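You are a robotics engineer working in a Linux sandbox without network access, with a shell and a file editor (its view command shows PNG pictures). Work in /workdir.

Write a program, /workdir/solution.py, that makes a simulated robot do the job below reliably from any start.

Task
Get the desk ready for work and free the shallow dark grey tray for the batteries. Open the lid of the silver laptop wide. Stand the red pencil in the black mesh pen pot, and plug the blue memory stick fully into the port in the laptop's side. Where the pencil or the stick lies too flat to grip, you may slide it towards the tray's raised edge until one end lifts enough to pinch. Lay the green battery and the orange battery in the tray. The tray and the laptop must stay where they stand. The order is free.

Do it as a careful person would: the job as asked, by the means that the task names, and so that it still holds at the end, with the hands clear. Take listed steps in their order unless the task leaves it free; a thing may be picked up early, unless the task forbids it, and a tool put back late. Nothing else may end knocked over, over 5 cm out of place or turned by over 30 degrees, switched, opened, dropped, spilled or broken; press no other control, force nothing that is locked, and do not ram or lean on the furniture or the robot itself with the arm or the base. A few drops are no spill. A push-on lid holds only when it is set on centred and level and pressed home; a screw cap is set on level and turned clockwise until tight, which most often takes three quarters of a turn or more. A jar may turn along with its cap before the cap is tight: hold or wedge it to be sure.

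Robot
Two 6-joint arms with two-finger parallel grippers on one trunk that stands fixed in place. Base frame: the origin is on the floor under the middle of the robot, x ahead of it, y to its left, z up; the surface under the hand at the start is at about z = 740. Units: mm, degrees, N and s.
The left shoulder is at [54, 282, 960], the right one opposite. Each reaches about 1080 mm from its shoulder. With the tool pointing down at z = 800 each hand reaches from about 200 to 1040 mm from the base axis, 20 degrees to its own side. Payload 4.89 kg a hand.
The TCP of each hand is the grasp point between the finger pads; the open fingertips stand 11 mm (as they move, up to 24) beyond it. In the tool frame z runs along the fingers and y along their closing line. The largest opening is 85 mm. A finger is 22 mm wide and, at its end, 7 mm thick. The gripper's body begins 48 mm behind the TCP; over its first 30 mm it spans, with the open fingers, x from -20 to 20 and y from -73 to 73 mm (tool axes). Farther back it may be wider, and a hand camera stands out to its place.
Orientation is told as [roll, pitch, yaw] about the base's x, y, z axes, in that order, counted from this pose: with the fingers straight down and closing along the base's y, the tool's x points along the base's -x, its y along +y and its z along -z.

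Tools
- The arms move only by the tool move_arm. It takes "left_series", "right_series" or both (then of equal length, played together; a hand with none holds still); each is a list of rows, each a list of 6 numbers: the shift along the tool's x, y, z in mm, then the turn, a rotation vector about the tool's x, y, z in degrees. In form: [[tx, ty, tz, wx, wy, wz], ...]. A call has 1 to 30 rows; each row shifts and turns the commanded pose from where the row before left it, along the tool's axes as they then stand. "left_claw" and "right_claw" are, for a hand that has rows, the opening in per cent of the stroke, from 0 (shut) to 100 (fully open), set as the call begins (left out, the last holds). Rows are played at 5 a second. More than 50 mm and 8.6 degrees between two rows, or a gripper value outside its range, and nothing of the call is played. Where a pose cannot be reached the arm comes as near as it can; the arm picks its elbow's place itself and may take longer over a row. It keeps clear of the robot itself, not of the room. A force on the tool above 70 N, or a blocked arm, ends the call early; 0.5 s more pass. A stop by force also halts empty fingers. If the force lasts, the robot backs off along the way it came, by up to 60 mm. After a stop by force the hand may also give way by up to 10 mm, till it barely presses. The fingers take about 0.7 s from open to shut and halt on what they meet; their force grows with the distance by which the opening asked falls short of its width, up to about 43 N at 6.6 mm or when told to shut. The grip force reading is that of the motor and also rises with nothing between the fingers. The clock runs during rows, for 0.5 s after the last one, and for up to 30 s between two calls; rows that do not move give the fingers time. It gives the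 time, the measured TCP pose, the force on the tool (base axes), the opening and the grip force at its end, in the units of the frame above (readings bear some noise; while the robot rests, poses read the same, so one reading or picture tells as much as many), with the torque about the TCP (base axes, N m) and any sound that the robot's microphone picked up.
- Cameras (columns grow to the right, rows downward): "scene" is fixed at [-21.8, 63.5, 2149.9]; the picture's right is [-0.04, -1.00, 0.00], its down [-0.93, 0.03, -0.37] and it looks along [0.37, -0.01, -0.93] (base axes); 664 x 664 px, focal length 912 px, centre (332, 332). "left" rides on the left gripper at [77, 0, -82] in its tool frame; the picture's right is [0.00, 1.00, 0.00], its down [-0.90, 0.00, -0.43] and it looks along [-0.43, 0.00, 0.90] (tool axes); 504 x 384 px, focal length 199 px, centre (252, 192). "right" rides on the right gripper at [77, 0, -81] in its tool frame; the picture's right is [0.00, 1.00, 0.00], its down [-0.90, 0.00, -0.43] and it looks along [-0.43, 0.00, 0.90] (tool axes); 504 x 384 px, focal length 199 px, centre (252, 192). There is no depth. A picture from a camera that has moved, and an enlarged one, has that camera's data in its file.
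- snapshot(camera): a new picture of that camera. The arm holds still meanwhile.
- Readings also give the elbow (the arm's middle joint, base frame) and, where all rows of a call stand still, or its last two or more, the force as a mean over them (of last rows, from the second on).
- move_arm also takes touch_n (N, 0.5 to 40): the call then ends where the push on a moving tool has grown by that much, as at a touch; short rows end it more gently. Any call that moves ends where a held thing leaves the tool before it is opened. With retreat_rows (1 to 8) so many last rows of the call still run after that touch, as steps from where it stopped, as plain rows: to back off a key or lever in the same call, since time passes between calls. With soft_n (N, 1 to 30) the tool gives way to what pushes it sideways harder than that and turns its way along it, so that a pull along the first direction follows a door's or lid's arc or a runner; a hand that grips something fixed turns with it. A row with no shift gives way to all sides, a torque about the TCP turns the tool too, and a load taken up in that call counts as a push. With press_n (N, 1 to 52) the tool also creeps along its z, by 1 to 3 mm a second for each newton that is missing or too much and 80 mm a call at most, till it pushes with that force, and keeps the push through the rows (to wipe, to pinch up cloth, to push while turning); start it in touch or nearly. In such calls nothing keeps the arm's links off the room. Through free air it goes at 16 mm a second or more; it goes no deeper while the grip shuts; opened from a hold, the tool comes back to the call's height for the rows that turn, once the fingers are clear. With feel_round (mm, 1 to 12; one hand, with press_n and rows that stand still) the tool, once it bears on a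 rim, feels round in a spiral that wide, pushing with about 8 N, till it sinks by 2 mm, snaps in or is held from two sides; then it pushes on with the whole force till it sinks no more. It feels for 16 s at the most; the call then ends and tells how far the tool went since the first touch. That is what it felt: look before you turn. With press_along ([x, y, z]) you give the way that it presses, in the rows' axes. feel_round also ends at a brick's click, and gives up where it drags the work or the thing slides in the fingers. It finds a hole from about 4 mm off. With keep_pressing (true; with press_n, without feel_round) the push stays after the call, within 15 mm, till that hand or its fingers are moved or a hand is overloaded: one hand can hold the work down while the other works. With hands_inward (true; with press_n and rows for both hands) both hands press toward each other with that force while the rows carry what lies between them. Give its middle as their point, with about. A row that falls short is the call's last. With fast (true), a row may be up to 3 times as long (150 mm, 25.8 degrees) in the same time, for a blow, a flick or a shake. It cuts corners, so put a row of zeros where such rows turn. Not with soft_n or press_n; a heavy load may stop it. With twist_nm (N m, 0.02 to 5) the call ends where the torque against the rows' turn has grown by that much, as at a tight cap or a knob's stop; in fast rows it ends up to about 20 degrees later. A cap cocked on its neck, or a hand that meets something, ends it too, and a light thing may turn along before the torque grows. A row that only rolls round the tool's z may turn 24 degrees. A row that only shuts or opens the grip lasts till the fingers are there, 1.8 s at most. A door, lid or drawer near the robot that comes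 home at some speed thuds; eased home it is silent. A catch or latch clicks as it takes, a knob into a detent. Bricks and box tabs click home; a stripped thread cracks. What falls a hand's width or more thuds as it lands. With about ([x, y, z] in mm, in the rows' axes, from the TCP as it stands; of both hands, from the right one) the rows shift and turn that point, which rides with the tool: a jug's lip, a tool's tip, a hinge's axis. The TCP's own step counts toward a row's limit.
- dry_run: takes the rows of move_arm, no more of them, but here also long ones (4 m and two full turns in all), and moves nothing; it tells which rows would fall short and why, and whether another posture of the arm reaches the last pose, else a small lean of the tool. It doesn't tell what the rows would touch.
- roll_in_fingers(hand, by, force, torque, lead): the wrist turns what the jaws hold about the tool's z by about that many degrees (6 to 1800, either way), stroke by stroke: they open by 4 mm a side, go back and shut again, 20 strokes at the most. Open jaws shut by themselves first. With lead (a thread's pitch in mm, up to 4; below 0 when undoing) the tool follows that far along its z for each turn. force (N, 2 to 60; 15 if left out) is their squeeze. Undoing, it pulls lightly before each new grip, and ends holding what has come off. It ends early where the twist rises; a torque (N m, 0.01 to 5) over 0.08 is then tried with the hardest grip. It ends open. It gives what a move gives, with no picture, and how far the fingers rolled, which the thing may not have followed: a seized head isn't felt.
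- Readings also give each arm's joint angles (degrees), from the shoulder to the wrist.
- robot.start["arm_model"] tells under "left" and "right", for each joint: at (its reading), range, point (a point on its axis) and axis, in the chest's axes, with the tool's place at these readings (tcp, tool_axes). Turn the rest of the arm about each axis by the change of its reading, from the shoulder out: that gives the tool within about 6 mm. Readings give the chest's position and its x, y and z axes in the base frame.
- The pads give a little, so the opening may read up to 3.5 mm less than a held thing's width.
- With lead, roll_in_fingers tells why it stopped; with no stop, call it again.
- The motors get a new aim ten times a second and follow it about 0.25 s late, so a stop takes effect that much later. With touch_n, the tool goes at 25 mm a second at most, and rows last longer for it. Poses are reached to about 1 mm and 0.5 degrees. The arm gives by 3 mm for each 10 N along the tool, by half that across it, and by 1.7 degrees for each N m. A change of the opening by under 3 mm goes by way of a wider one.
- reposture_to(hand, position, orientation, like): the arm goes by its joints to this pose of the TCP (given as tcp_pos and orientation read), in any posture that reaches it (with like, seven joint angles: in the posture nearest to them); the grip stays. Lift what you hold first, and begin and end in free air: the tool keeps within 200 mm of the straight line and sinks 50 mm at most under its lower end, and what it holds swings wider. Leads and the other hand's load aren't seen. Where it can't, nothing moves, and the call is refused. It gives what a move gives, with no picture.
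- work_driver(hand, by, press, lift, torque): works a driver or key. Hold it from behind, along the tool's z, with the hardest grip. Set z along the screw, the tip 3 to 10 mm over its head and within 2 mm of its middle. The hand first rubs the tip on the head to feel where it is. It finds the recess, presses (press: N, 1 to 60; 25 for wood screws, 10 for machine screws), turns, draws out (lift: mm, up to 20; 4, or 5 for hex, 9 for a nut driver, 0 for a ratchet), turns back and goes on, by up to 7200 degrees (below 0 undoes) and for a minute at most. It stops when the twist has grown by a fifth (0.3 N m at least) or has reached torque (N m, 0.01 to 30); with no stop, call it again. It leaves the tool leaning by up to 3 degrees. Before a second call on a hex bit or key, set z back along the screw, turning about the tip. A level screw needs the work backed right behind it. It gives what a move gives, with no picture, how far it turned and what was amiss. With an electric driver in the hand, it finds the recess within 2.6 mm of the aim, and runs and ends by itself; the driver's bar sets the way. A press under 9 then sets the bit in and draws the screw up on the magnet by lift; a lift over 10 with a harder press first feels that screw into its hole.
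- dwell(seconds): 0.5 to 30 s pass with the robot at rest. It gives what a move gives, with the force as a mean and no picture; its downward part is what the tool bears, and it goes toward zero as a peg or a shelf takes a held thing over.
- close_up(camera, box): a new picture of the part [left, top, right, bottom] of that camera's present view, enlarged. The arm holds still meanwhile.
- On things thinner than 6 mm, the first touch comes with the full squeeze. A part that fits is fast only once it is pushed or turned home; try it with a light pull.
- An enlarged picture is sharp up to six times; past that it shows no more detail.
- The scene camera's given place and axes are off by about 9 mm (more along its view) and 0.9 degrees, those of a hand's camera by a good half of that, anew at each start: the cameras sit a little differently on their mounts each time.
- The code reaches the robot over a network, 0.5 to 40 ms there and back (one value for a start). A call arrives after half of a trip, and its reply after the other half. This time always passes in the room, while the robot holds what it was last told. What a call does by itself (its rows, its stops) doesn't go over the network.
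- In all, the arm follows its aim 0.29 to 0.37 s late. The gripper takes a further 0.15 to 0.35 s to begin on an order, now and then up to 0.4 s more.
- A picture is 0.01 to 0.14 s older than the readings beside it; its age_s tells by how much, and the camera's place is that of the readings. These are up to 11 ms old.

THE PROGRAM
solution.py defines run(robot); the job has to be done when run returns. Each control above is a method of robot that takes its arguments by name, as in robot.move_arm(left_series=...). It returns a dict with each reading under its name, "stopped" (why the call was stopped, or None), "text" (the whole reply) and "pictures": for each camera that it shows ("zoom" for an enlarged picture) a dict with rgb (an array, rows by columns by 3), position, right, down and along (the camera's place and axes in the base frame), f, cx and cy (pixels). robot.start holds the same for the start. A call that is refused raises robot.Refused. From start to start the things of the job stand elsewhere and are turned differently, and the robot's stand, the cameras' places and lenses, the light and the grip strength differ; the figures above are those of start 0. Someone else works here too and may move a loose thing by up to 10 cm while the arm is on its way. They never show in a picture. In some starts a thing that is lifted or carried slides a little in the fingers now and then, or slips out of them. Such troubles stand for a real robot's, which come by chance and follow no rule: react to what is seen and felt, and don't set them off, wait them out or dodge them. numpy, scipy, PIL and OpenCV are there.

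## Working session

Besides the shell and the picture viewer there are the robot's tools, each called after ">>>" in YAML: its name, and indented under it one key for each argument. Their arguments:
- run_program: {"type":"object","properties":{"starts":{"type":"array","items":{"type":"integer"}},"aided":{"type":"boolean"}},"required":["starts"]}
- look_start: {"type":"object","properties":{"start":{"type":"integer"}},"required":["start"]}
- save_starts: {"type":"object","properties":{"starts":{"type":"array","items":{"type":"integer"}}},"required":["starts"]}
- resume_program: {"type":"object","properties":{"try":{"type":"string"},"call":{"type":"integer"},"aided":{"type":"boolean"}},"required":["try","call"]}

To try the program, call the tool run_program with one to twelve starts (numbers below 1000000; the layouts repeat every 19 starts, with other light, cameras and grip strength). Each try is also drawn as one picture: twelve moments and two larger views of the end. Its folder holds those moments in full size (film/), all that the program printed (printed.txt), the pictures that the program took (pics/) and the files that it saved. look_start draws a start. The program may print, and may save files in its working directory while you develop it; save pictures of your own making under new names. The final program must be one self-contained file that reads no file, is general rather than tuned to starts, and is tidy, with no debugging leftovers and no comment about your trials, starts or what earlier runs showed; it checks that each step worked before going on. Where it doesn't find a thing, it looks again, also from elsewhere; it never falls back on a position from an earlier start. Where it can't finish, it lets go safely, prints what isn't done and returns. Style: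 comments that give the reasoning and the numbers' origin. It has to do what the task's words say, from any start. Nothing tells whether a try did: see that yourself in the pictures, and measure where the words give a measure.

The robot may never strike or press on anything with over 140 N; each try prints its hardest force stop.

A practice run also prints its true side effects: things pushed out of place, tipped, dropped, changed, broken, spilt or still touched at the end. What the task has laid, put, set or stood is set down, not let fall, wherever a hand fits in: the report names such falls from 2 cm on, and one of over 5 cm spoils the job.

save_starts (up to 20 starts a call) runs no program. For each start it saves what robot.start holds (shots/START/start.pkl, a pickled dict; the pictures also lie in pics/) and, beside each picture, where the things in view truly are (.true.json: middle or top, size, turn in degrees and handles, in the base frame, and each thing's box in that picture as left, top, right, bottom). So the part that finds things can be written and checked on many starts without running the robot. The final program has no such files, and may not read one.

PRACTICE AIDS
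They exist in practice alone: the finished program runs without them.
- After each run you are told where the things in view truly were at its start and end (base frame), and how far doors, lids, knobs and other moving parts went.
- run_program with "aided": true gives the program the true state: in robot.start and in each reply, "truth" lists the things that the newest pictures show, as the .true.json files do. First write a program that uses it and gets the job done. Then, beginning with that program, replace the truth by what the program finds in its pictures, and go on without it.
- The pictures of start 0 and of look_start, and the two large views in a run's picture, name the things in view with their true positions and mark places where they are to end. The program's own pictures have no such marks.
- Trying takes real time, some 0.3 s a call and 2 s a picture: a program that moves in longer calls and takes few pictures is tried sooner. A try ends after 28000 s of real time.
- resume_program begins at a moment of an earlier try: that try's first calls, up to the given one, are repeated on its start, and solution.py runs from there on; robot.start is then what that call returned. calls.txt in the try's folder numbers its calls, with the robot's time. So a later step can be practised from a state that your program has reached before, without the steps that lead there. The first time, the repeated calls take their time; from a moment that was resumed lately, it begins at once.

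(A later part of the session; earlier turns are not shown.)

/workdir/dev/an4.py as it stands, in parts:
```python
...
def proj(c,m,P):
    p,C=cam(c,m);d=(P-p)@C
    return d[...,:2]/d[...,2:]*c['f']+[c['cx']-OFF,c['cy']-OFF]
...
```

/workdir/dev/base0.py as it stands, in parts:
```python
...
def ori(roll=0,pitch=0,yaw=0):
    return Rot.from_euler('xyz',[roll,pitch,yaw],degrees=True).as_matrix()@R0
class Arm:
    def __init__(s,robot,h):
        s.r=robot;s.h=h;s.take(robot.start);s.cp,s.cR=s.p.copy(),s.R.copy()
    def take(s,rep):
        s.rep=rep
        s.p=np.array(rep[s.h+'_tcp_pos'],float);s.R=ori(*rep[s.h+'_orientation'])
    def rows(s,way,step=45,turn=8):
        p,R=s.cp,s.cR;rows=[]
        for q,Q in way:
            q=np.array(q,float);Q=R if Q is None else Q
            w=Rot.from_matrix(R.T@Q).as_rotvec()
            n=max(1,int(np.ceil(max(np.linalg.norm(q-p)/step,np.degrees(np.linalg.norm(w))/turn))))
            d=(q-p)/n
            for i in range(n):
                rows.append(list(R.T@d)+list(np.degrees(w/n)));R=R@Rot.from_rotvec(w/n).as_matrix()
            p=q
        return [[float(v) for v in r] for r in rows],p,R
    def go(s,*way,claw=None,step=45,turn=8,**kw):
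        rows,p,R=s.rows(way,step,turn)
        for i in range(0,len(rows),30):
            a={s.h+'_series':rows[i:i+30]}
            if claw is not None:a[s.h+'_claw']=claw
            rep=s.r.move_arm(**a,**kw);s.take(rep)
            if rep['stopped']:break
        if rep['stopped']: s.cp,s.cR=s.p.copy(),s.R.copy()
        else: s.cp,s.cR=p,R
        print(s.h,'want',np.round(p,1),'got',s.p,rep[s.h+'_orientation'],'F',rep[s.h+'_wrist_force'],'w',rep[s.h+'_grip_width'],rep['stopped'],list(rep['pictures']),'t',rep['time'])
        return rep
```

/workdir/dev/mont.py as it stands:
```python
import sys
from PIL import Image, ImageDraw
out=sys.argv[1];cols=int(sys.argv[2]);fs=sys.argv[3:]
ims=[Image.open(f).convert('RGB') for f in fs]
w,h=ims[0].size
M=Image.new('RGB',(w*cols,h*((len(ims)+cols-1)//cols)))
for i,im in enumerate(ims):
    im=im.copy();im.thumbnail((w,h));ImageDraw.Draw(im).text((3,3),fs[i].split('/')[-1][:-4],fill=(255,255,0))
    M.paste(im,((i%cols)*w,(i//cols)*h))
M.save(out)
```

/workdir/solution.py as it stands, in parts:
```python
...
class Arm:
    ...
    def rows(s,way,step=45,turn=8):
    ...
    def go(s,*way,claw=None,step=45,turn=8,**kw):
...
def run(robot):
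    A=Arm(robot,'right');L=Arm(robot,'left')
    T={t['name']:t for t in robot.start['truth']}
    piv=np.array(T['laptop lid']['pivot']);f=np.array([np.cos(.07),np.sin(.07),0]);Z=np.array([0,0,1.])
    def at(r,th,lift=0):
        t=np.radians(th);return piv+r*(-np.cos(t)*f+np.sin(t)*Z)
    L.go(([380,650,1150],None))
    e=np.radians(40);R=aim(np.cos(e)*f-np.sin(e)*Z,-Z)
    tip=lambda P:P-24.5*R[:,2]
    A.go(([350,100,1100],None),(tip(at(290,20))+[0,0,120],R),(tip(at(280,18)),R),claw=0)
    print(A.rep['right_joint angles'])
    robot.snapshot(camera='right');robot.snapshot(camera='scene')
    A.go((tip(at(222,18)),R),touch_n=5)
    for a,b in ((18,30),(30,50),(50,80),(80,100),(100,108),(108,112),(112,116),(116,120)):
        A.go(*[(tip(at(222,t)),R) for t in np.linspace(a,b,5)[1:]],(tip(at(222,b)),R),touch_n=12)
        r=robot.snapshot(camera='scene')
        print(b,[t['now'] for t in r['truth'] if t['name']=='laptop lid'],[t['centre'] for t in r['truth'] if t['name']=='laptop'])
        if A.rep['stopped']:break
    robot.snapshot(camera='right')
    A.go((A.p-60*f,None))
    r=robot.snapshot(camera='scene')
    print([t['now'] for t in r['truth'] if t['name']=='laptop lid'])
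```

>>> run_program:
  starts: [0]
  aided: true

```text
start 0: the program ran to its end; ended at 34 s after 24 calls; force stops 0; side effects: none; picture: runs/005_start0/film.png
truly, at the start (base frame, mm): laptop lid middle [490.0, 255.0, 805.0], turned to 24.4 degrees (shut 0.0, open 130.0); pencil middle [391.0, -28.0, 744.0], turned 2.0 degrees; pen pot middle [571.0, -223.0, 789.0], turned 98.0 degrees; memory stick middle [440.0, -121.0, 747.0], turned 90.0 degrees; laptop middle [478.0, 254.0, 746.0], turned 8.0 degrees; rechargeable battery middle [329.0, -323.0, 747.0], turned -123.0 degrees; battery tray top [440.0, -100.0, 744.0], turned -90.0 degrees; rechargeable battery middle [342.0, -167.0, 747.0], turned 154.0 degrees; curved monitor middle [765.0, -121.0, 1043.0], turned to 0.0 degrees (shut -3.0, open 14.0); monitor stand middle [783.0, -118.0, 925.0], turned -89.0 degrees; laptop trackpad middle [412.0, 250.0, 751.0], slid to -0.0 (shut 0.0, open 1.0); battery tray middle [440.0, -100.0, 744.0], turned -90.0 degrees
truly, at the end (base frame, mm): laptop lid middle [490.0, 255.0, 805.0], turned to 24.4 degrees (shut 0.0, open 130.0); pencil middle [391.0, -28.0, 744.0], turned 2.0 degrees; pen pot middle [571.0, -223.0, 789.0], turned 98.0 degrees; memory stick middle [440.0, -121.0, 747.0], turned 90.0 degrees; laptop middle [478.0, 254.0, 746.0], turned 8.0 degrees; battery tray top [440.0, -100.0, 744.0], turned -90.0 degrees; rechargeable battery middle [342.0, -167.0, 747.0], turned 154.0 degrees; interface output knob middle [775.0, 162.0, 791.0], turned to 170.0 degrees (shut 0.0, open 270.0); interface gain knob middle [721.0, 210.0, 760.0], turned to 0.0 degrees (shut 0.0, open 270.0); interface line knob middle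 [733.0, 166.0, 760.0], turned to 100.0 degrees (shut 0.0, open 270.0); audio interface middle [782.0, 200.0, 762.0], turned -76.0 degrees; laptop lead middle [815.0, 300.0, 745.0]; curved monitor middle [765.0, -121.0, 1043.0], turned to -0.0 degrees (shut -3.0, open 14.0); laptop trackpad middle [412.0, 250.0, 751.0], slid to -0.0 (shut 0.0, open 1.0); monitor stand middle [783.0, -118.0, 925.0], turned -89.0 degrees; laptop lead plug middle [541.0, 447.0, 746.0], turned 97.0 degrees
truly, parts that move: laptop lid turns from 0 (shut) to 130 (open) degrees: 24.4 at the start, 24.4 to 24.4 on the way, 24.4 at the end; curved monitor turns from -3 (shut) to 14 (open) degrees: 0 at the start, 0 to 0 on the way, -0 at the end; laptop trackpad slides from 0 (shut) to 1 (open) mm: -0 at the start, -0 to -0 on the way, -0 at the end; recorder erase button slides from 0 (shut) to 2 (open) mm: -0 at the start, -0 to -0 on the way, -0 at the end; recorder level dial turns from 0 (shut) to 270 (open) degrees: 180 at the start, 180 to 180 on the way, 180 at the end; recorder play button slides from 0 (shut) to 2 (open) mm: -0 at the start, -0 to -0 on the way, -0 at the end; recorder record button slides from 0 (shut) to 2 (open) mm: -0 at the start, -0 to -0 on the way, -0 at the end; interface gain knob turns from 0 (shut) to 270 (open) degrees: 0 at the start, 0 to 0 on the way, 0 at the end
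left want [ 380.  650. 1150.] got [ 378.8  649.  1148.2] [-0.2, -0.1, 0.0] F [-0.9, -0.1, -0.8] w 85.3 None [] t 2.5
right want [314.6 242.1 855.3] got [ 330.8  165.7 1047.1] [0.6, -23.2, 1.5] F [0.6, 0.4, -0.1] w 0.0 None [] t 5.6
[60.4, 16.6, 0.0, 91.3, 120.8, 109.4, 56.5]
right want [369.7 245.9 837.4] got [ 373.1  167.1 1007.7] [0.6, -23.2, 1.5] F [0.0, 0.7, -0.4] w 0.0 None [] t 8.7
right want [388.5 247.2 879.7] got [ 409.1  168.9 1037.3] [0.6, -23.2, 1.6] F [-0.3, -0.4, 0.0] w 0.0 None [] t 11.5
30 [24.4] [[478.0, 254.0, 746.0]]
right want [437.9 250.7 938.8] got [ 481.4  170.6 1067.2] [0.6, -23.2, 1.5] F [-0.5, -0.2, 0.0] w 0.0 None [] t 15.5
50 [24.4] [[478.0, 254.0, 746.0]]
right want [541.8 258.  987.4] got [ 595.1  174.2 1063.4] [0.6, -23.2, 1.5] F [0.0, -0.7, 0.2] w 0.0 None [] t 21.1
80 [24.4] [[478.0, 254.0, 746.0]]
right want [618.7 263.4 987.4] got [ 664.   176.7 1027.3] [0.6, -23.2, 1.5] F [0.4, 0.0, -0.3] w 0.0 None [] t 25.2
100 [24.4] [[478.0, 254.0, 746.0]]
right want [648.7 265.5 979.9] got [ 687.6  176.8 1009.5] [0.6, -23.2, 1.5] F [-0.7, -0.3, -0.5] w 0.0 None [] t 27.3
108 [24.4] [[478.0, 254.0, 746.0]]
right want [663.2 266.5 974.6] got [698.5 178.  997.6] [0.6, -23.2, 1.6] F [0.1, 0.4, -0.2] w 0.0 None [] t 29.1
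112 [24.4] [[478.0, 254.0, 746.0]]
right want [677.4 267.5 968.3] got [707.2 177.9 985.5] [0.6, -23.2, 1.5] F [0.6, -0.3, -0.5] w 0.0 None [] t 30.8
116 [24.4] [[478.0, 254.0, 746.0]]
right want [691.  268.5 961. ] got [712.9 178.8 977.6] [0.6, -23.2, 1.6] F [-1.4, 0.0, 0.3] w 0.0 stopped in row 5 (right hand): the force on the tool changed by as much as was asked; the commanded pose now lies on the row's line, as far along as the tool got [] t 32.6
120 [24.4] [[478.0, 254.0, 746.0]]
right want [653.  174.6 977.6] got [652.9 174.1 977.2] [0.7, -23.4, 1.5] F [0.0, 0.6, 0.3] w 0.0 None [] t 33.8
[24.4]
```

```bash
cd /workdir; python3 - <<'E'
s=open('solution.py').read()
i=s.index("    print(A.rep['right_joint angles'])")
s=s[:i]+"    print(A.rep['text'][:900]);print([k for k in A.rep])\n"
s=s.replace("    A.go(([350,100,1100],None)","    print(robot.dry_run(right_series=A.rows([([350,100,1100],None),(tip(at(290,20))+[0,0,120],R),(tip(at(280,18)),R)])[0]))\n    A.go(([350,100,1100],None)")
open('solution.py','w').write(s)
E
```

```text
(no output)
```

>>> run_program:
  starts: [0]
  aided: true

```text
start 0: the program ran to its end; ended at 6 s after 3 calls; force stops 0; side effects: none; picture: runs/006_start0/film.png
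truly, at the start (base frame, mm): laptop lid middle [490.0, 255.0, 805.0], turned to 24.4 degrees (shut 0.0, open 130.0); pencil middle [391.0, -28.0, 744.0], turned 2.0 degrees; pen pot middle [571.0, -223.0, 789.0], turned 98.0 degrees; memory stick middle [440.0, -121.0, 747.0], turned 90.0 degrees; laptop middle [478.0, 254.0, 746.0], turned 8.0 degrees; rechargeable battery middle [329.0, -323.0, 747.0], turned -123.0 degrees; battery tray top [440.0, -100.0, 744.0], turned -90.0 degrees; rechargeable battery middle [342.0, -167.0, 747.0], turned 154.0 degrees; curved monitor middle [765.0, -121.0, 1043.0], turned to 0.0 degrees (shut -3.0, open 14.0); monitor stand middle [783.0, -118.0, 925.0], turned -89.0 degrees; laptop trackpad middle [412.0, 250.0, 751.0], slid to -0.0 (shut 0.0, open 1.0); battery tray middle [440.0, -100.0, 744.0], turned -90.0 degrees
truly, at the end (base frame, mm): laptop lid middle [490.0, 255.0, 805.0], turned to 24.4 degrees (shut 0.0, open 130.0); pencil middle [391.0, -28.0, 744.0], turned 2.0 degrees; pen pot middle [571.0, -223.0, 789.0], turned 98.0 degrees; memory stick middle [440.0, -121.0, 747.0], turned 90.0 degrees; laptop middle [478.0, 254.0, 746.0], turned 8.0 degrees; battery tray top [440.0, -100.0, 744.0], turned -90.0 degrees; rechargeable battery middle [342.0, -167.0, 747.0], turned 154.0 degrees; laptop trackpad middle [412.0, 250.0, 751.0], slid to -0.0 (shut 0.0, open 1.0); recorder erase button middle [512.0, 590.0, 773.0], slid to -0.0 (shut 0.0, open 2.0); recorder level dial middle [532.0, 611.0, 775.0], turned to 180.0 degrees (shut 0.0, open 270.0); record coaster middle [385.0, 606.0, 741.0], turned -65.0 degrees; recorder play button middle [561.0, 609.0, 773.0], slid to -0.0 (shut 0.0, open 2.0);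 battery tray middle [440.0, -100.0, 744.0], turned -90.0 degrees; recorder record button middle [561.0, 590.0, 773.0], slid to -0.0 (shut 0.0, open 2.0); audio recorder middle [573.0, 609.0, 757.0], turned -91.0 degrees
truly, parts that move: laptop lid turns from 0 (shut) to 130 (open) degrees: 24.4 at the start, 24.4 to 24.4 on the way, 24.4 at the end; curved monitor turns from -3 (shut) to 14 (open) degrees: 0 at the start, 0 to 0 on the way, 0 at the end; laptop trackpad slides from 0 (shut) to 1 (open) mm: -0 at the start, -0 to -0 on the way, -0 at the end; recorder erase button slides from 0 (shut) to 2 (open) mm: -0 at the start, -0 to -0 on the way, -0 at the end; recorder level dial turns from 0 (shut) to 270 (open) degrees: 180 at the start, 180 to 180 on the way, 180 at the end; recorder play button slides from 0 (shut) to 2 (open) mm: -0 at the start, -0 to -0 on the way, -0 at the end; recorder record button slides from 0 (shut) to 2 (open) mm: -0 at the start, -0 to -0 on the way, -0 at the end
dles': [[532.0, 611.0, 776.0]], 'moves': 'turns', 'axis': [0.0, 0.0, -1.0], 'pivot': [532.0, 611.0, 773.0], 'now': 180.0, 'shut_open': [0.0, 270.0]}, {'name': 'record coaster', 'centre': [385.0, 606.0, 741.0], 'size': [104.0, 104.0, 3.0], 'yaw': -65.0, 'tilt': 0, 'foot_top_z': [740.0, 743.0]}, {'name': 'recorder play button', 'centre': [561.0, 609.0, 773.0], 'handles': [[561.0, 609.0, 775.0]], 'moves': 'slides', 'axis': [0.0, 0.0, -1.0], 'now': -0.0, 'shut_open': [0.0, 2.0]}, {'name': 'recorder record button', 'centre': [561.0, 590.0, 773.0], 'handles': [[561.0, 590.0, 775.0]], 'moves': 'slides', 'axis': [0.0, 0.0, -1.0], 'now': -0.0, 'shut_open': [0.0, 2.0]}, {'name': 'monitor stand', 'centre': [783.0, -118.0, 925.0], 'size': [380.0, 234.0, 370.0], 'yaw': -89.0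, 'tilt': 0, 'foot_top_z': [740.0, 1110.0]}, {'name': 'audio recorder', 'centre': [573.0, 609.0, 757.0], 'size': [66.0, 152.0, 33.0], 'yaw': -91.0, 'tilt': 0, 'foot_top_z': [740.0, 773.0]}], 'pictures': {}}
right want [314.6 242.1 855.3] got [ 331.2  165.8 1046.9] [0.5, -23.3, 1.7] F [-0.3, 0.6, 0.5] w 0.0 None [] t 5.6
time: 5.6
left_tcp_pos: [378.9, 649.1, 1148.4]
left_orientation: [0.0, 0.0, 0.0]
left_wrist_force: [-0.9, -0.1, -0.6]
left_wrist_torque: [-0.03, -0.01, 0.0]
left_grip_width: 85.3
left_finger_force: 0.0
left_joint angles: [-55.6, -16.7, 0.0, 103.2, 86.6, 90.0, -55.6]
left_elbow: [-1.4, 315.8, 1366.7]
right_tcp_pos: [331.2, 165.8, 1046.9]
right_orientation: [0.5, -23.3, 1.7]
right_wrist_force: [-0.3, 0.6, 0.5]
right_wrist_torque: [0.02, 0.01, 0.0]
right_grip_width: 0.0
right_finger_force: 34.8
right_joint angles: [60.5, 16.6, 0.0, 91.3, 120.9, 109.5, 56.5]
right_elbow: [117.4, -311.5, 1365.5]
right hand out of reach, approached as far as the arm can: row 12 (row 12: the arm would meet the other arm; short by 20.0 mm and 5.0 degrees)
right joints allow a turn about the tool's z of: [110.0, -230.0]
chest position: [-0.1, -0.0, 959.8]
chest axes: [[1.0, 0.0, 0.0], [0.0, 1.0, 0.0], [0.0, 0.0, 
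['stopped', 'text', 'time', 'left_tcp_pos', 'left_orientation', 'left_wrist_force', 'left_wrist_torque', 'left_grip_width', 'left_finger_force', 'left_joint angles', 'left_elbow', 'right_tcp_pos', 'right_orientation', 'right_wrist_force', 'right_wrist_torque', 'right_grip_width', 'right_finger_force', 'right_joint angles', 'right_elbow', 'right hand out of reach, approached as far as the arm can', "right joints allow a turn about the tool's z of", 'chest position', 'chest axes', 'truth', 'pictures']
```

```bash
cd /workdir; cat >> dev/base0.py <<'E'
def aim(z,x):
    z=np.array(z,float);z/=np.linalg.norm(z);x=np.array(x,float);x-=z*(x@z);x/=np.linalg.norm(x)
    return np.array([x,np.cross(z,x),z]).T
Z=np.array([0,0,1.])
E
python3 - <<'E'
s=open('/workdir/dev/base0.py').read()
s=s.replace("            if rep['stopped']:break\n","            bad=[l for l in rep['text'].split('\\n') if 'out of reach' in l]\n            if bad: raise SystemExit(bad[0])\n            if rep['stopped']:break\n")
s=s.replace("print(s.h,'want',np.round(p,1),'got',s.p,rep[s.h+'_orientation'],'F',rep[s.h+'_wrist_force'],'w',rep[s.h+'_grip_width'],rep['stopped'],list(rep['pictures']),'t',rep['time'])",
"if not s.quiet: print(s.h[0],np.round(p,1).tolist(),'d',np.round(s.p-p,1).tolist(),'F',rep[s.h+'_wrist_force'],'w',rep[s.h+'_grip_width'],(rep['stopped'] or '')[:30],rep['time'])")
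s=s.replace("class Arm:","class Arm:\n    quiet=False")
open('/workdir/dev/base0.py','w').write(s)
E
cat dev/base0.py > solution.py; cat >> solution.py <<'E'
def run(robot):
    A=Arm(robot,'right');L=Arm(robot,'left')
    T={t['name']:t for t in robot.start['truth']}
    piv=np.array(T['laptop lid']['pivot']);f=np.array([np.cos(.07),np.sin(.07),0]);a=np.cross(Z,f)
    def at(r,th,lift=0):
        t=np.radians(th);return piv+r*(-np.cos(t)*f+np.sin(t)*Z)-30*a
    L.go(([420,450,1250],None))
    e=np.radians(35);y=np.radians(35);R=aim(np.cos(e)*(np.cos(y)*f+np.sin(y)*a)-np.sin(e)*Z,-Z)
    tip=lambda P:P-24.5*R[:,2]
    A.go(([350,50,1100],None),(tip(at(280,20))+[0,0,120],R),(tip(at(280,18)),R),claw=0)
    print(A.rep['right_joint angles'])
    robot.snapshot(camera='right');robot.snapshot(camera='scene')
    A.go((tip(at(225,17)),R),touch_n=5)
    for a0,b in ((17,30),(30,50),(50,80),(80,100),(100,108),(108,112),(112,116),(116,120)):
        A.go(*[(tip(at(225,t)),R) for t in np.linspace(a0,b,5)[1:]],touch_n=12)
        r=robot.snapshot(camera='scene')
        print(b,[t['now'] for t in r['truth'] if t['name']=='laptop lid'],[t['centre'] for t in r['truth'] if t['name']=='laptop'])
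        if A.rep['stopped']:break
    robot.snapshot(camera='right')
    A.go((A.p-60*f,None))
    r=robot.snapshot(camera='scene')
    print([t['now'] for t in r['truth'] if t['name']=='laptop lid'])
E
```

```text
(no output)
```

>>> run_program:
  starts: [0]
  aided: true

```text
start 0: the program ran to its end; ended at 33 s after 24 calls; force stops 0; side effects: none; picture: runs/007_start0/film.png
truly, at the start (base frame, mm): laptop lid middle [490.0, 255.0, 805.0], turned to 24.4 degrees (shut 0.0, open 130.0); pencil middle [391.0, -28.0, 744.0], turned 2.0 degrees; pen pot middle [571.0, -223.0, 789.0], turned 98.0 degrees; memory stick middle [440.0, -121.0, 747.0], turned 90.0 degrees; laptop middle [478.0, 254.0, 746.0], turned 8.0 degrees; rechargeable battery middle [329.0, -323.0, 747.0], turned -123.0 degrees; battery tray top [440.0, -100.0, 744.0], turned -90.0 degrees; rechargeable battery middle [342.0, -167.0, 747.0], turned 154.0 degrees; curved monitor middle [765.0, -121.0, 1043.0], turned to 0.0 degrees (shut -3.0, open 14.0); monitor stand middle [783.0, -118.0, 925.0], turned -89.0 degrees; laptop trackpad middle [412.0, 250.0, 751.0], slid to -0.0 (shut 0.0, open 1.0); battery tray middle [440.0, -100.0, 744.0], turned -90.0 degrees
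truly, at the end (base frame, mm): laptop lid middle [655.0, 267.0, 860.0], turned to 116.8 degrees (shut 0.0, open 130.0); pencil middle [391.0, -28.0, 744.0], turned 2.0 degrees; pen pot middle [571.0, -223.0, 789.0], turned 98.0 degrees; memory stick middle [440.0, -121.0, 747.0], turned 90.0 degrees; laptop middle [478.0, 253.0, 746.0], turned 4.0 degrees; battery tray top [440.0, -100.0, 744.0], turned -90.0 degrees; rechargeable battery middle [342.0, -167.0, 747.0], turned 154.0 degrees; laptop power key middle [581.0, 131.0, 751.0], slid to -0.0 (shut 0.0, open 1.0); interface output knob middle [775.0, 162.0, 791.0], turned to 170.0 degrees (shut 0.0, open 270.0); laptop enter key middle [526.0, 137.0, 751.0], slid to -0.0 (shut 0.0, open 1.0); audio interface middle [782.0, 200.0, 762.0], turned -76.0 degrees; laptop space bar middle [480.0, 254.0, 751.0], slid to -0.0 (shut 0.0, open 1.0); laptop lead middle [815.0, 300.0, 745.0]; laptop trackpad middle [412.0, 248.0, 751.0], slid to -0.0 (shut 0.0, open 1.0); laptop lead plug middle [539.0, 447.0, 746.0], turned 103.0 degrees; plastic token middle [522.0, 502.0, 742.0], turned -90.0 degrees
truly, parts that move: laptop lid turns from 0 (shut) to 130 (open) degrees: 24.4 at the start, 24.4 to 116.8 on the way, 116.8 at the end; curved monitor turns from -3 (shut) to 14 (open) degrees: 0 at the start, 0 to 0 on the way, -0 at the end; laptop trackpad slides from 0 (shut) to 1 (open) mm: -0 at the start, -0 to -0 on the way, -0 at the end; interface gain knob turns from 0 (shut) to 270 (open) degrees: 0 at the start, 0 to 0 on the way, 0 at the end; interface line knob turns from 0 (shut) to 270 (open) degrees: 100 at the start, 100 to 100 on the way, 100 at the end; recorder erase button slides from 0 (shut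) to 2 (open) mm: -0 at the start, -0 to -0 on the way, -0 at the end; laptop space bar slides from 0 (shut) to 1 (open) mm: -0 at the start, -0 to -0 on the way, -0 at the end; laptop enter key slides from 0 (shut) to 1 (open) mm: -0 at the start, -0 to -0 on the way, -0 at the end
l [420.0, 450.0, 1250.0] d [-0.4, -0.6, -2.7] F [-0.9, -0.1, -0.8] w 85.3  1.7
r [319.9, 200.8, 853.6] d [1.5, 0.6, -0.4] F [0.6, 0.5, -0.2] w 0.0  6.2
[62.5, 42.0, 0.0, 116.4, 211.3, 109.0, 13.9]
r [370.9, 204.4, 832.8] d [1.2, 0.1, 0.1] F [-0.2, 0.7, -0.2] w 0.0  9.2
r [391.1, 205.8, 879.6] d [0.5, 1.1, -1.2] F [-2.4, 0.2, -6.0] w 0.0  11.9
30 [33.4] [[478.0, 254.0, 746.0]]
r [441.2, 209.3, 939.4] d [2.2, -0.2, -0.5] F [-3.2, 0.3, -6.4] w 0.0  15.8
50 [53.1] [[478.0, 254.0, 746.0]]
r [546.5, 216.7, 988.6] d [-0.5, 0.4, 0.7] F [-3.6, 0.6, -2.9] w 0.0  21.3
80 [81.8] [[478.0, 254.0, 746.0]]
r [624.5, 222.2, 988.6] d [0.2, -0.2, 1.2] F [-4.6, -1.2, -1.4] w 0.0  25.1
100 [101.0] [[478.0, 254.0, 746.0]]
r [654.9, 224.3, 981.0] d [0.1, -1.0, 3.1] F [-3.8, 0.5, -1.0] w 0.0  27.1
108 [108.5] [[478.0, 254.0, 746.0]]
r [669.6, 225.3, 975.7] d [1.0, -0.6, 2.7] F [-2.0, 0.5, 3.0] w 0.0  28.6
112 [112.5] [[478.0, 254.0, 746.0]]
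r [683.9, 226.3, 969.3] d [-0.4, -0.2, 1.0] F [-1.8, 0.9, 1.2] w 0.0  30.2
116 [116.1] [[478.0, 254.0, 746.0]]
r [697.7, 227.3, 961.9] d [-12.1, -0.6, 7.3] F [-2.2, 1.2, 0.6] w 0.0 stopped in row 4 (right hand): 31.5
120 [116.8] [[478.0, 253.0, 746.0]]
r [625.7, 222.5, 969.2] d [-0.4, -0.6, -0.5] F [-0.2, 0.4, 0.1] w 0.0  32.7
[116.8]
```

```bash
cd /workdir; cat > dev/an7.py <<'E'
import sys;sys.path.insert(0,'dev')
from an4 import *
import json,glob
def load(f):
    c=json.load(open(f+'.json'));c={k:np.array(v) if isinstance(v,list) else v for k,v in c.items()}
    c['rgb']=cv2.imread(f+'.png')[:,:,::-1].copy();return c
if __name__=='__main__':
    mR=np.array([-1.9,-3.2,3.4,0.04,-0.66,0.55]);mL=np.array([4.4,1.0,-5.7,-.07,.58,.13])
    c=load('runs/003_start0/pics/003_zoom')
    s=.1;X,Y=np.meshgrid(np.arange(425,455,s),np.arange(-150,-85,s),indexing='ij')
    uv=proj(c,mR,np.stack([X,Y,X*0+752],-1)).astype('f4');a=cv2.remap(c['rgb'],uv[...,0],uv[...,1],cv2.INTER_CUBIC)
    c=load('runs/003_start0/pics/012_zoom')
    f=np.array([np.cos(.07),np.sin(.07),0]);n=np.cross(Z,f);o=np.array([478,254,0])+178*n
    V,U=np.meshgrid(np.arange(760,730,-s),np.arange(0,65,s),indexing='ij')
    uv=proj(c,mL,o+U[...,None]*f+V[...,None]*Z).astype('f4');b=cv2.remap(c['rgb'],uv[...,0],uv[...,1],cv2.INTER_CUBIC)
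    for im in (a,b):
        im[:6,::50]=255;im[::50,:6]=255
    cv2.imwrite('pics/a.png',np.vstack([a,b])[:,:,::-1])
E
python3 dev/an7.py
```

```text
(no output)
```

View /workdir/pics/a.png

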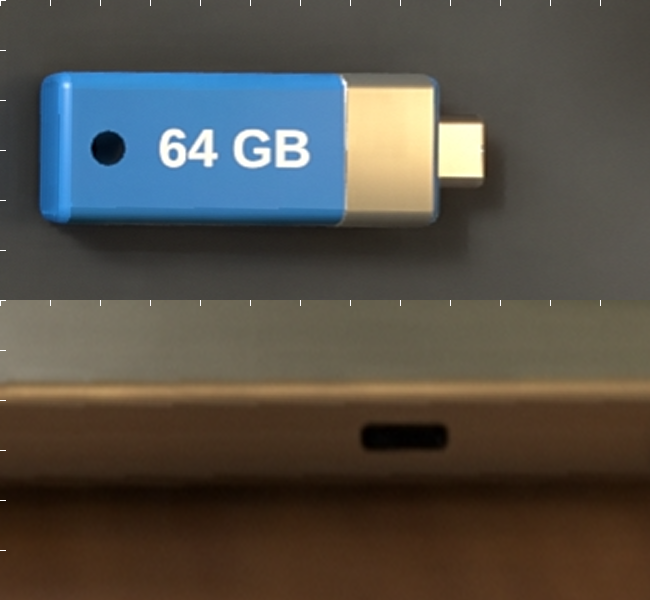

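```bash
cd /workdir; cat dev/base0.py > solution.py; cat >> solution.py <<'E'
def zoom(robot,A,pt,k):
    M=np.array([[0,1,0],[-.9026,0,-.4305],[-.4305,0,.9026]])
    d=M@(A.R.T@(np.array(pt)-A.p)-[77,0,-82]);u=252+199*d[0]/d[2];v=192+199*d[1]/d[2]
    for kk in k: robot.close_up(camera=A.h,box=[u-252/kk,v-192/kk,u+252/kk,v+192/kk])
def run(robot):
    rep=robot.dwell(seconds=.5);robot.start.update(rep)
    A=Arm(robot,'right');L=Arm(robot,'left')
    A.go(([450,50,1100],None),([420,-450,1150],ori()))
    R=ori(0,0,90)
    L.go(([420,300,1100],ori(0,0,30)),([440,-127,900],R),([440,-127,790],R),([440,-127,790],R),claw=33)
    zoom(robot,L,[440,-121,750],[1,4])
    L.go(([440,-127,773],R),([440,-127,773],R))
    L.go(([440,-127,763],R),step=1,touch_n=3)
    z=L.p[2];print(L.rep['text'].split('\n')[-5:])
    L.go(([440,-127,z+1.5],R),([440,-127,z+1.5],R))
    zoom(robot,L,[440,-121,750],[4])
    L.go((L.cp,R),claw=0);print(L.rep['left_finger_force'])
    zoom(robot,L,[440,-121,750],[4])
    L.go(([440,-127,820],R),([440,-127,820],R))
    zoom(robot,L,[440,-121,800],[4])
    f=np.array([np.cos(.07),np.sin(.07),0]);n=np.cross(Z,f);port=np.array([478,253.5,746.3])+178*n+40.4*f
    R=ori(0,0,-86)
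    L.go(([430,100,830],ori(0,0,30)),([440,430,830],ori(0,0,-60)),(port+n*50+Z*80,R))
    dz=z+1.5-747.4
    P=port+dz*Z+27*n
    L.go((P+20*n,R),(P+20*n,R));zoom(robot,L,port,[1,6])
    L.go((P+4*n,R),(P+4*n,R));zoom(robot,L,port,[6])
    for d in ([.3,0,0],[.3,0,0],[0,0,.3],[0,0,.3],[-.3,0,0],[0,0,-.3],[0,0,.05],[0,0,.05],[-.3,0,-.4]):
        L.go((L.cp+d,R),(L.cp+d,R))
    zoom(robot,L,port,[6])
E
```

```text
(no output)
```

>>> resume_program:
  try: "runs/007_start0"
  call: 24

```text
start 0: the program crashed; ended at 43 s after 4 calls; force stops 0; side effects: none; picture: runs/008_start0/film.png
truly, at the start (base frame, mm): laptop lid middle [490.0, 255.0, 805.0], turned to 24.4 degrees (shut 0.0, open 130.0); pencil middle [391.0, -28.0, 744.0], turned 2.0 degrees; pen pot middle [571.0, -223.0, 789.0], turned 98.0 degrees; memory stick middle [440.0, -121.0, 747.0], turned 90.0 degrees; laptop middle [478.0, 254.0, 746.0], turned 8.0 degrees; rechargeable battery middle [329.0, -323.0, 747.0], turned -123.0 degrees; battery tray top [440.0, -100.0, 744.0], turned -90.0 degrees; rechargeable battery middle [342.0, -167.0, 747.0], turned 154.0 degrees; curved monitor middle [765.0, -121.0, 1043.0], turned to 0.0 degrees (shut -3.0, open 14.0); monitor stand middle [783.0, -118.0, 925.0], turned -89.0 degrees; laptop trackpad middle [412.0, 250.0, 751.0], slid to -0.0 (shut 0.0, open 1.0); battery tray middle [440.0, -100.0, 744.0], turned -90.0 degrees
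truly, at the end (base frame, mm): laptop lid middle [655.0, 267.0, 860.0], turned to 116.6 degrees (shut 0.0, open 130.0); pencil middle [391.0, -28.0, 744.0], turned 2.0 degrees; pen pot middle [571.0, -223.0, 789.0], turned 98.0 degrees; memory stick middle [440.0, -121.0, 747.0], turned 90.0 degrees; laptop middle [478.0, 254.0, 746.0], turned 5.0 degrees; rechargeable battery middle [329.0, -323.0, 747.0], turned -123.0 degrees; battery tray top [440.0, -100.0, 744.0], turned -90.0 degrees; rechargeable battery middle [342.0, -167.0, 747.0], turned 154.0 degrees; battery tray middle [440.0, -100.0, 744.0], turned -90.0 degrees; laptop trackpad middle [412.0, 249.0, 751.0], slid to -0.0 (shut 0.0, open 1.0); monitor stand middle [783.0, -118.0, 925.0], turned -89.0 degrees; curved monitor middle [765.0, -121.0, 1043.0], turned to -0.0 degrees (shut -3.0, open 14.0); left mouse button middle [479.0, -602.0, 768.0], slid to -0.0 (shut 0.0, open 1.0); drum swing knob middle [437.0, -683.0, 804.0], turned to 90.0 degrees (shut 0.0, open 270.0); drum volume knob middle [381.0, -686.0, 804.0], turned to 180.0 degrees (shut 0.0, open 270.0); drum accent knob middle [475.0, -686.0, 804.0], turned to 90.0 degrees (shut 0.0, open 270.0)
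truly, parts that move: laptop lid turns from 0 (shut) to 130 (open) degrees: 24.4 at the start, 24.4 to 116.6 on the way, 116.6 at the end; curved monitor turns from -3 (shut) to 14 (open) degrees: 0 at the start, 0 to 0 on the way, -0 at the end; laptop trackpad slides from 0 (shut) to 1 (open) mm: -0 at the start, -0 to -0 on the way, -0 at the end; interface gain knob turns from 0 (shut) to 270 (open) degrees: 0 at the start, 0 to 0 on the way, 0 at the end; interface line knob turns from 0 (shut) to 270 (open) degrees: 100 at the start, 100 to 100 on the way, 100 at the end; recorder erase button slides from 0 (shut) to 2 (open) mm: -0 at the start, -0 to -0 on the way, -0 at the end; interface output knob turns from 0 (shut) to 270 (open) degrees: 170 at the start, 170 to 170 on the way, 170 at the end; laptop power key slides from 0 (shut) to 1 (open) mm: -0 at the start, -0 to -0 on the way, -0 at the end
r [420.0, -450.0, 1150.0] d [-1.1, 3.3, 4.1] F [0.2, 0.1, -0.7] w 0.2  38.2
l [440.0, -127.0, 790.0] d [-1.3, -0.3, -0.2] F [-0.4, -0.7, -0.4] w 27.4  42.9
Traceback (most recent call last):
  File "solution.py", line 51, in run
    zoom(robot,L,[440,-121,750],[1,4])
    ~~~~^^^^^^^^^^^^^^^^^^^^^^^^^^^^^^
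  File "solution.py", line 44, in zoom
    for kk in k: robot.close_up(camera=A.h,box=[u-252/kk,v-192/kk,u+252/kk,v+192/kk])
                 ~~~~~~~~~~~~~~^^^^^^^^^^^^^^^^^^^^^^^^^^^^^^^^^^^^^^^^^^^^^^^^^^^^^^
Refused: -1.6647245345386636 is not a number from 0 to 504
```

```bash
cd /workdir; d=$(ls -d runs/* | tail -1); echo $d; python3 dev/mont.py pics/a.png 3 $(ls $d/pics/*zoom.png | tail -9)
```

```text
runs/008_start0ls: cannot access 'runs/008_start0/pics/*zoom.png': No such file or directory
Traceback (most recent call last):
  File "/workdir/dev/mont.py", line 5, in <module>
    w,h=ims[0].size
        ~~~^^^
IndexError: list index out of range
```

View /workdir/pics/a.png

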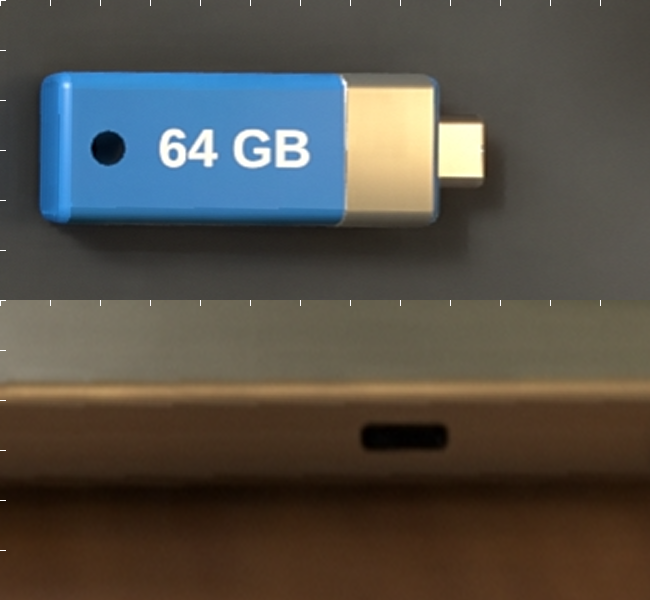

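```bash
cd /workdir; python3 - <<'E'
s=open('solution.py').read()
s=s.replace("    for kk in k: robot.close_up(camera=A.h,box=[u-252/kk,v-192/kk,u+252/kk,v+192/kk])",
"    for kk in k:\n        a=float(np.clip(u,252/kk,504-252/kk));b=float(np.clip(v,192/kk,384-192/kk));robot.close_up(camera=A.h,box=[a-252/kk,b-192/kk,a+252/kk,b+192/kk])")
open('solution.py','w').write(s)
i=s.index('def zoom');j=s.index('def run')
open('dev/base0.py','a').write(s[i:j])
E
```

```text
(no output)
```

>>> resume_program:
  try: "runs/007_start0"
  call: 24

```text
start 0: the program ran to its end; ended at 68 s after 29 calls; force stops 0; side effects: stick is still touched; picture: runs/009_start0/film.png
truly, at the start (base frame, mm): laptop lid middle [490.0, 255.0, 805.0], turned to 24.4 degrees (shut 0.0, open 130.0); pencil middle [391.0, -28.0, 744.0], turned 2.0 degrees; pen pot middle [571.0, -223.0, 789.0], turned 98.0 degrees; memory stick middle [440.0, -121.0, 747.0], turned 90.0 degrees; laptop middle [478.0, 254.0, 746.0], turned 8.0 degrees; rechargeable battery middle [329.0, -323.0, 747.0], turned -123.0 degrees; battery tray top [440.0, -100.0, 744.0], turned -90.0 degrees; rechargeable battery middle [342.0, -167.0, 747.0], turned 154.0 degrees; curved monitor middle [765.0, -121.0, 1043.0], turned to 0.0 degrees (shut -3.0, open 14.0); monitor stand middle [783.0, -118.0, 925.0], turned -89.0 degrees; laptop trackpad middle [412.0, 250.0, 751.0], slid to -0.0 (shut 0.0, open 1.0); battery tray middle [440.0, -100.0, 744.0], turned -90.0 degrees
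truly, at the end (base frame, mm): laptop lid middle [655.0, 267.0, 860.0], turned to 116.6 degrees (shut 0.0, open 130.0); pencil middle [391.0, -28.0, 744.0], turned 2.0 degrees; pen pot middle [571.0, -223.0, 789.0], turned 98.0 degrees; memory stick middle [504.0, 460.0, 745.0], turned 53.0 degrees; laptop middle [478.0, 254.0, 746.0], turned 4.0 degrees; rechargeable battery middle [329.0, -323.0, 747.0], turned -123.0 degrees; battery tray top [441.0, -101.0, 744.0], turned -90.0 degrees; rechargeable battery middle [342.0, -167.0, 747.0], turned 154.0 degrees; laptop lead plug middle [540.0, 447.0, 746.0], turned 101.0 degrees; plastic token middle [522.0, 500.0, 742.0], turned -91.0 degrees; recorder level dial middle [532.0, 611.0, 775.0], turned to 180.0 degrees (shut 0.0, open 270.0); recorder play button middle [561.0, 609.0, 773.0], slid to -0.0 (shut 0.0, open 2.0); audio recorder middle [573.0, 609.0, 757.0], turned -91.0 degrees; record coaster middle [385.0, 606.0, 741.0], turned -65.0 degrees; laptop space bar middle [480.0, 254.0, 751.0], slid to -0.0 (shut 0.0, open 1.0); laptop trackpad middle [412.0, 249.0, 751.0], slid to -0.0 (shut 0.0, open 1.0)
truly, parts that move: laptop lid turns from 0 (shut) to 130 (open) degrees: 24.4 at the start, 24.4 to 116.6 on the way, 116.6 at the end; curved monitor turns from -3 (shut) to 14 (open) degrees: 0 at the start, 0 to 0 on the way, -0 at the end; laptop trackpad slides from 0 (shut) to 1 (open) mm: -0 at the start, -0 to -0 on the way, -0 at the end; laptop power key slides from 0 (shut) to 1 (open) mm: -0 at the start, -0 to -0 on the way, -0 at the end; laptop enter key slides from 0 (shut) to 1 (open) mm: -0 at the start, -0 to -0 on the way, -0 at the end; laptop space bar slides from 0 (shut) to 1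 (open) mm: -0 at the start, -0 to -0 on the way, -0 at the end; recorder erase button slides from 0 (shut) to 2 (open) mm: -0 at the start, -0 to -0 on the way, -0 at the end; recorder power switch slides from 0 (shut) to 14 (open) mm: 0 at the start, 0 to 0 on the way, 0 at the end
r [420.0, -450.0, 1150.0] d [-1.6, 3.7, 3.9] F [0.1, 0.2, -0.7] w 0.2  38.2
l [440.0, -127.0, 790.0] d [-1.2, 0.2, -0.2] F [-0.4, -0.7, -0.4] w 27.4  42.9
l [440.0, -127.0, 773.0] d [-1.0, 0.0, 0.2] F [-0.2, -0.1, 0.1] w 27.4  44.1
l [440.0, -127.0, 763.0] d [0.0, 0.0, 4.5] F [0.3, -0.2, -0.2] w 27.4 stopped in row 9 (left hand):  46.4
['right_elbow: [-77.5, -346.7, 1355.9]', "left joints allow a turn about the tool's z of: [300.0, -40.0]", 'chest position: [-0.1, -0.1, 959.8]', 'chest axes: [[1.0, 0.0, 0.0], [0.0, 1.0, 0.0], [0.0, 0.0, 1.0]]', "stopped in row 9 (left hand): the force on the tool changed by as much as was asked; the commanded pose now lies on the row's line, as far along as the tool got"]
l [440.0, -127.0, 769.0] d [-0.8, 0.2, 0.4] F [-0.2, -0.3, -0.8] w 27.4  47.4
l [440.0, -127.0, 769.0] d [-0.7, 0.2, 0.4] F [-0.8, -0.3, -0.4] w 16.6  48.8
42.7
l [440.0, -127.0, 820.0] d [-1.0, 0.9, 0.3] F [0.4, -0.2, -0.8] w 16.6  50.1
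l [502.4, 483.8, 826.3] d [-1.2, 0.2, -0.6] F [0.1, 0.2, 0.4] w 16.6  55.6
l [502.6, 480.8, 767.9] d [0.1, -0.3, 1.5] F [-0.5, 0.1, 8.0] w 16.6  56.9
l [503.7, 464.8, 767.9] d [-0.5, 0.2, -0.7] F [-0.2, 0.2, -1.0] w 17.4  58.1
l [504.0, 464.8, 767.9] d [-0.7, 0.3, -0.6] F [0.2, -0.4, -0.3] w 17.4  59.2
l [504.3, 464.8, 767.9] d [-1.0, 0.3, -0.6] F [0.2, -0.3, -0.7] w 17.4  60.3
l [504.3, 464.8, 768.2] d [-1.0, 0.3, -0.9] F [0.2, -0.6, 0.4] w 16.7  61.4
l [504.3, 464.8, 768.5] d [-0.8, 0.3, -0.2] F [0.2, -0.4, 0.4] w 16.7  62.5
l [504.0, 464.8, 768.5] d [-0.5, 0.3, -0.2] F [0.3, -0.1, -0.3] w 16.7  63.6
l [504.0, 464.8, 768.2] d [-0.5, 0.3, 0.1] F [-0.9, -0.6, -0.9] w 16.7  64.7
l [504.0, 464.8, 768.2] d [-0.5, 0.3, 0.1] F [0.3, 1.1, -0.1] w 16.7  65.8
l [504.0, 464.8, 768.3] d [-0.5, 0.3, 0.0] F [-0.5, -1.1, 0.1] w 16.7  66.8
l [503.7, 464.8, 767.9] d [-0.3, 0.4, -0.7] F [-0.7, 0.9, -0.1] w 16.7  67.9
```

```bash
cd /workdir; d=$(ls -d runs/* | tail -1); echo $d; python3 dev/mont.py pics/a.png 3 $(ls $d/pics/*zoom.png | tail -9); tail -1 $d/calls.txt
```

```text
runs/009_start0
53 68.0 s close_up
```

View /workdir/pics/a.png

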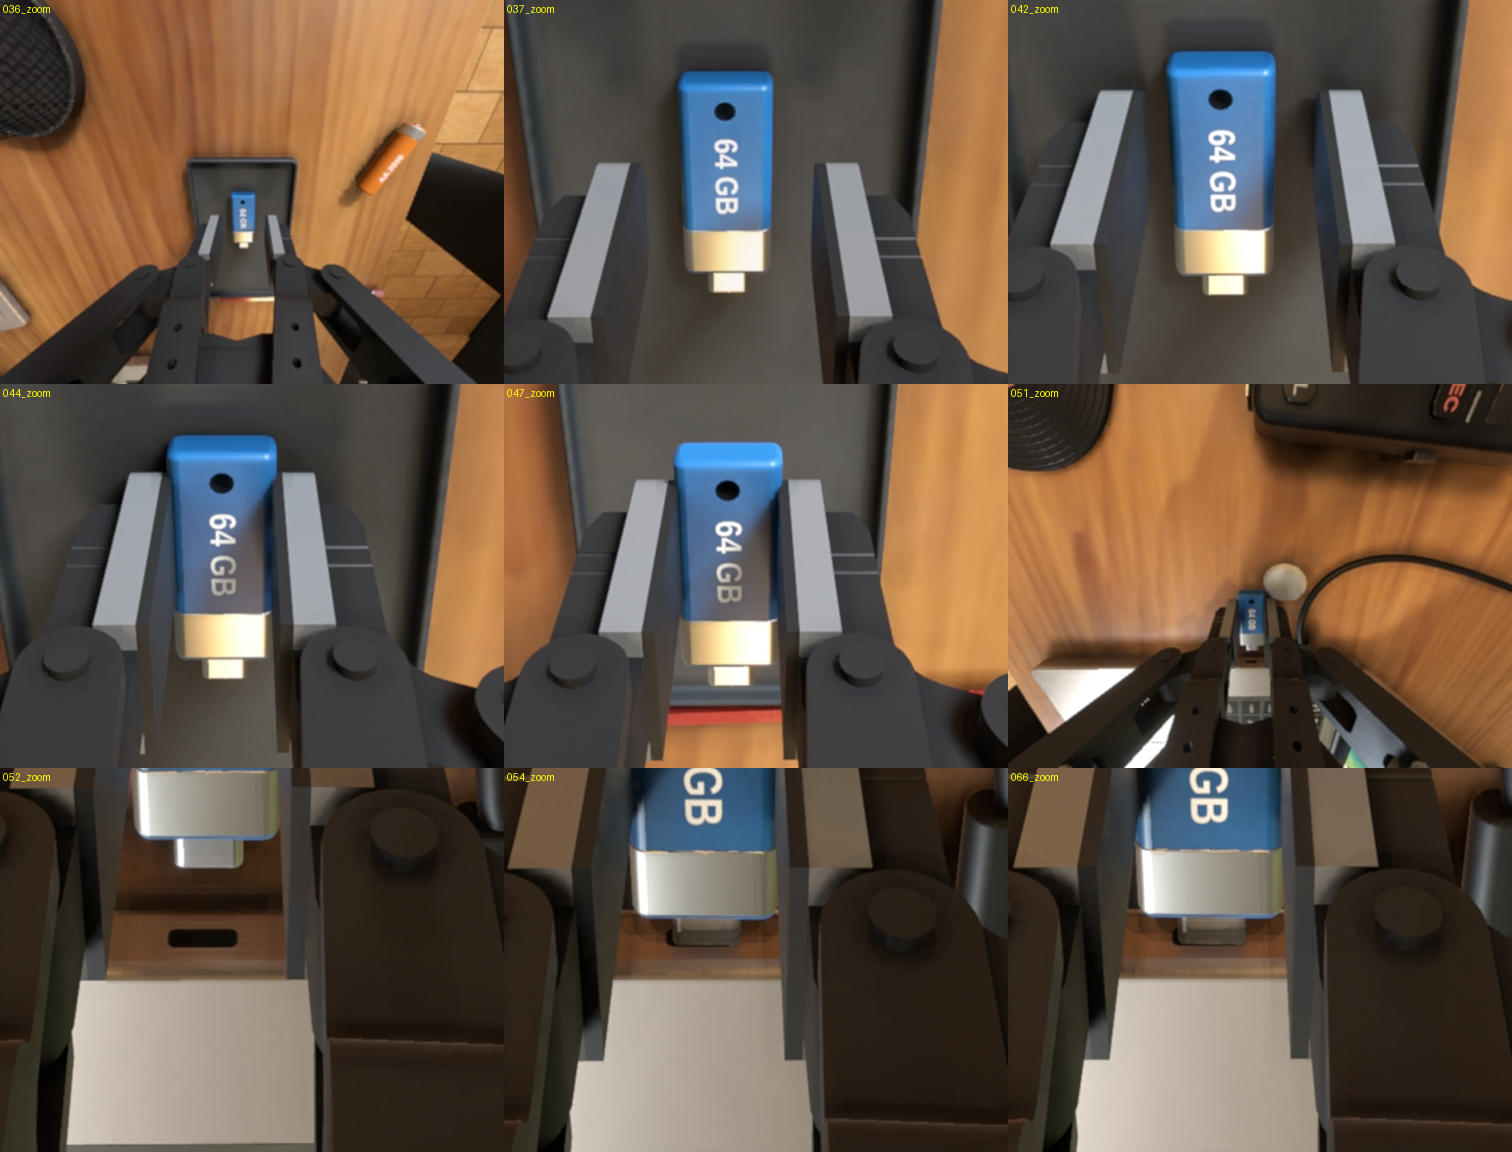

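```bash
cd /workdir; cat dev/base0.py > solution.py; cat >> solution.py <<'E'
def run(robot):
    rep=robot.dwell(seconds=.5);robot.start.update(rep)
    L=Arm(robot,'left')
    f=np.array([np.cos(.07),np.sin(.07),0]);n=np.cross(Z,f);port=np.array([478,253.5,746.3])+178*n+40.4*f
    R=L.R;P0=L.p.copy();print(P0)
    for dx,dz in ((0,0),(0,1),(0,2),(-.7,1),(-.7,2),(-.7,3),(-.7,4),(-.7,0)):
        P=P0+dx*f+dz*Z
        L.quiet=True;L.go((P+n,R),(P+n,R));L.quiet=False
        L.go((P-12*n,R),step=.8,touch_n=4)
        d=L.p-P0;print('try',dx,dz,'->',np.round([d@f,-d@n,d[2]],1),L.rep['left_wrist_force'])
        zoom(robot,L,port,[6])
        if -d@n>7:break
E
```

```text
(no output)
```

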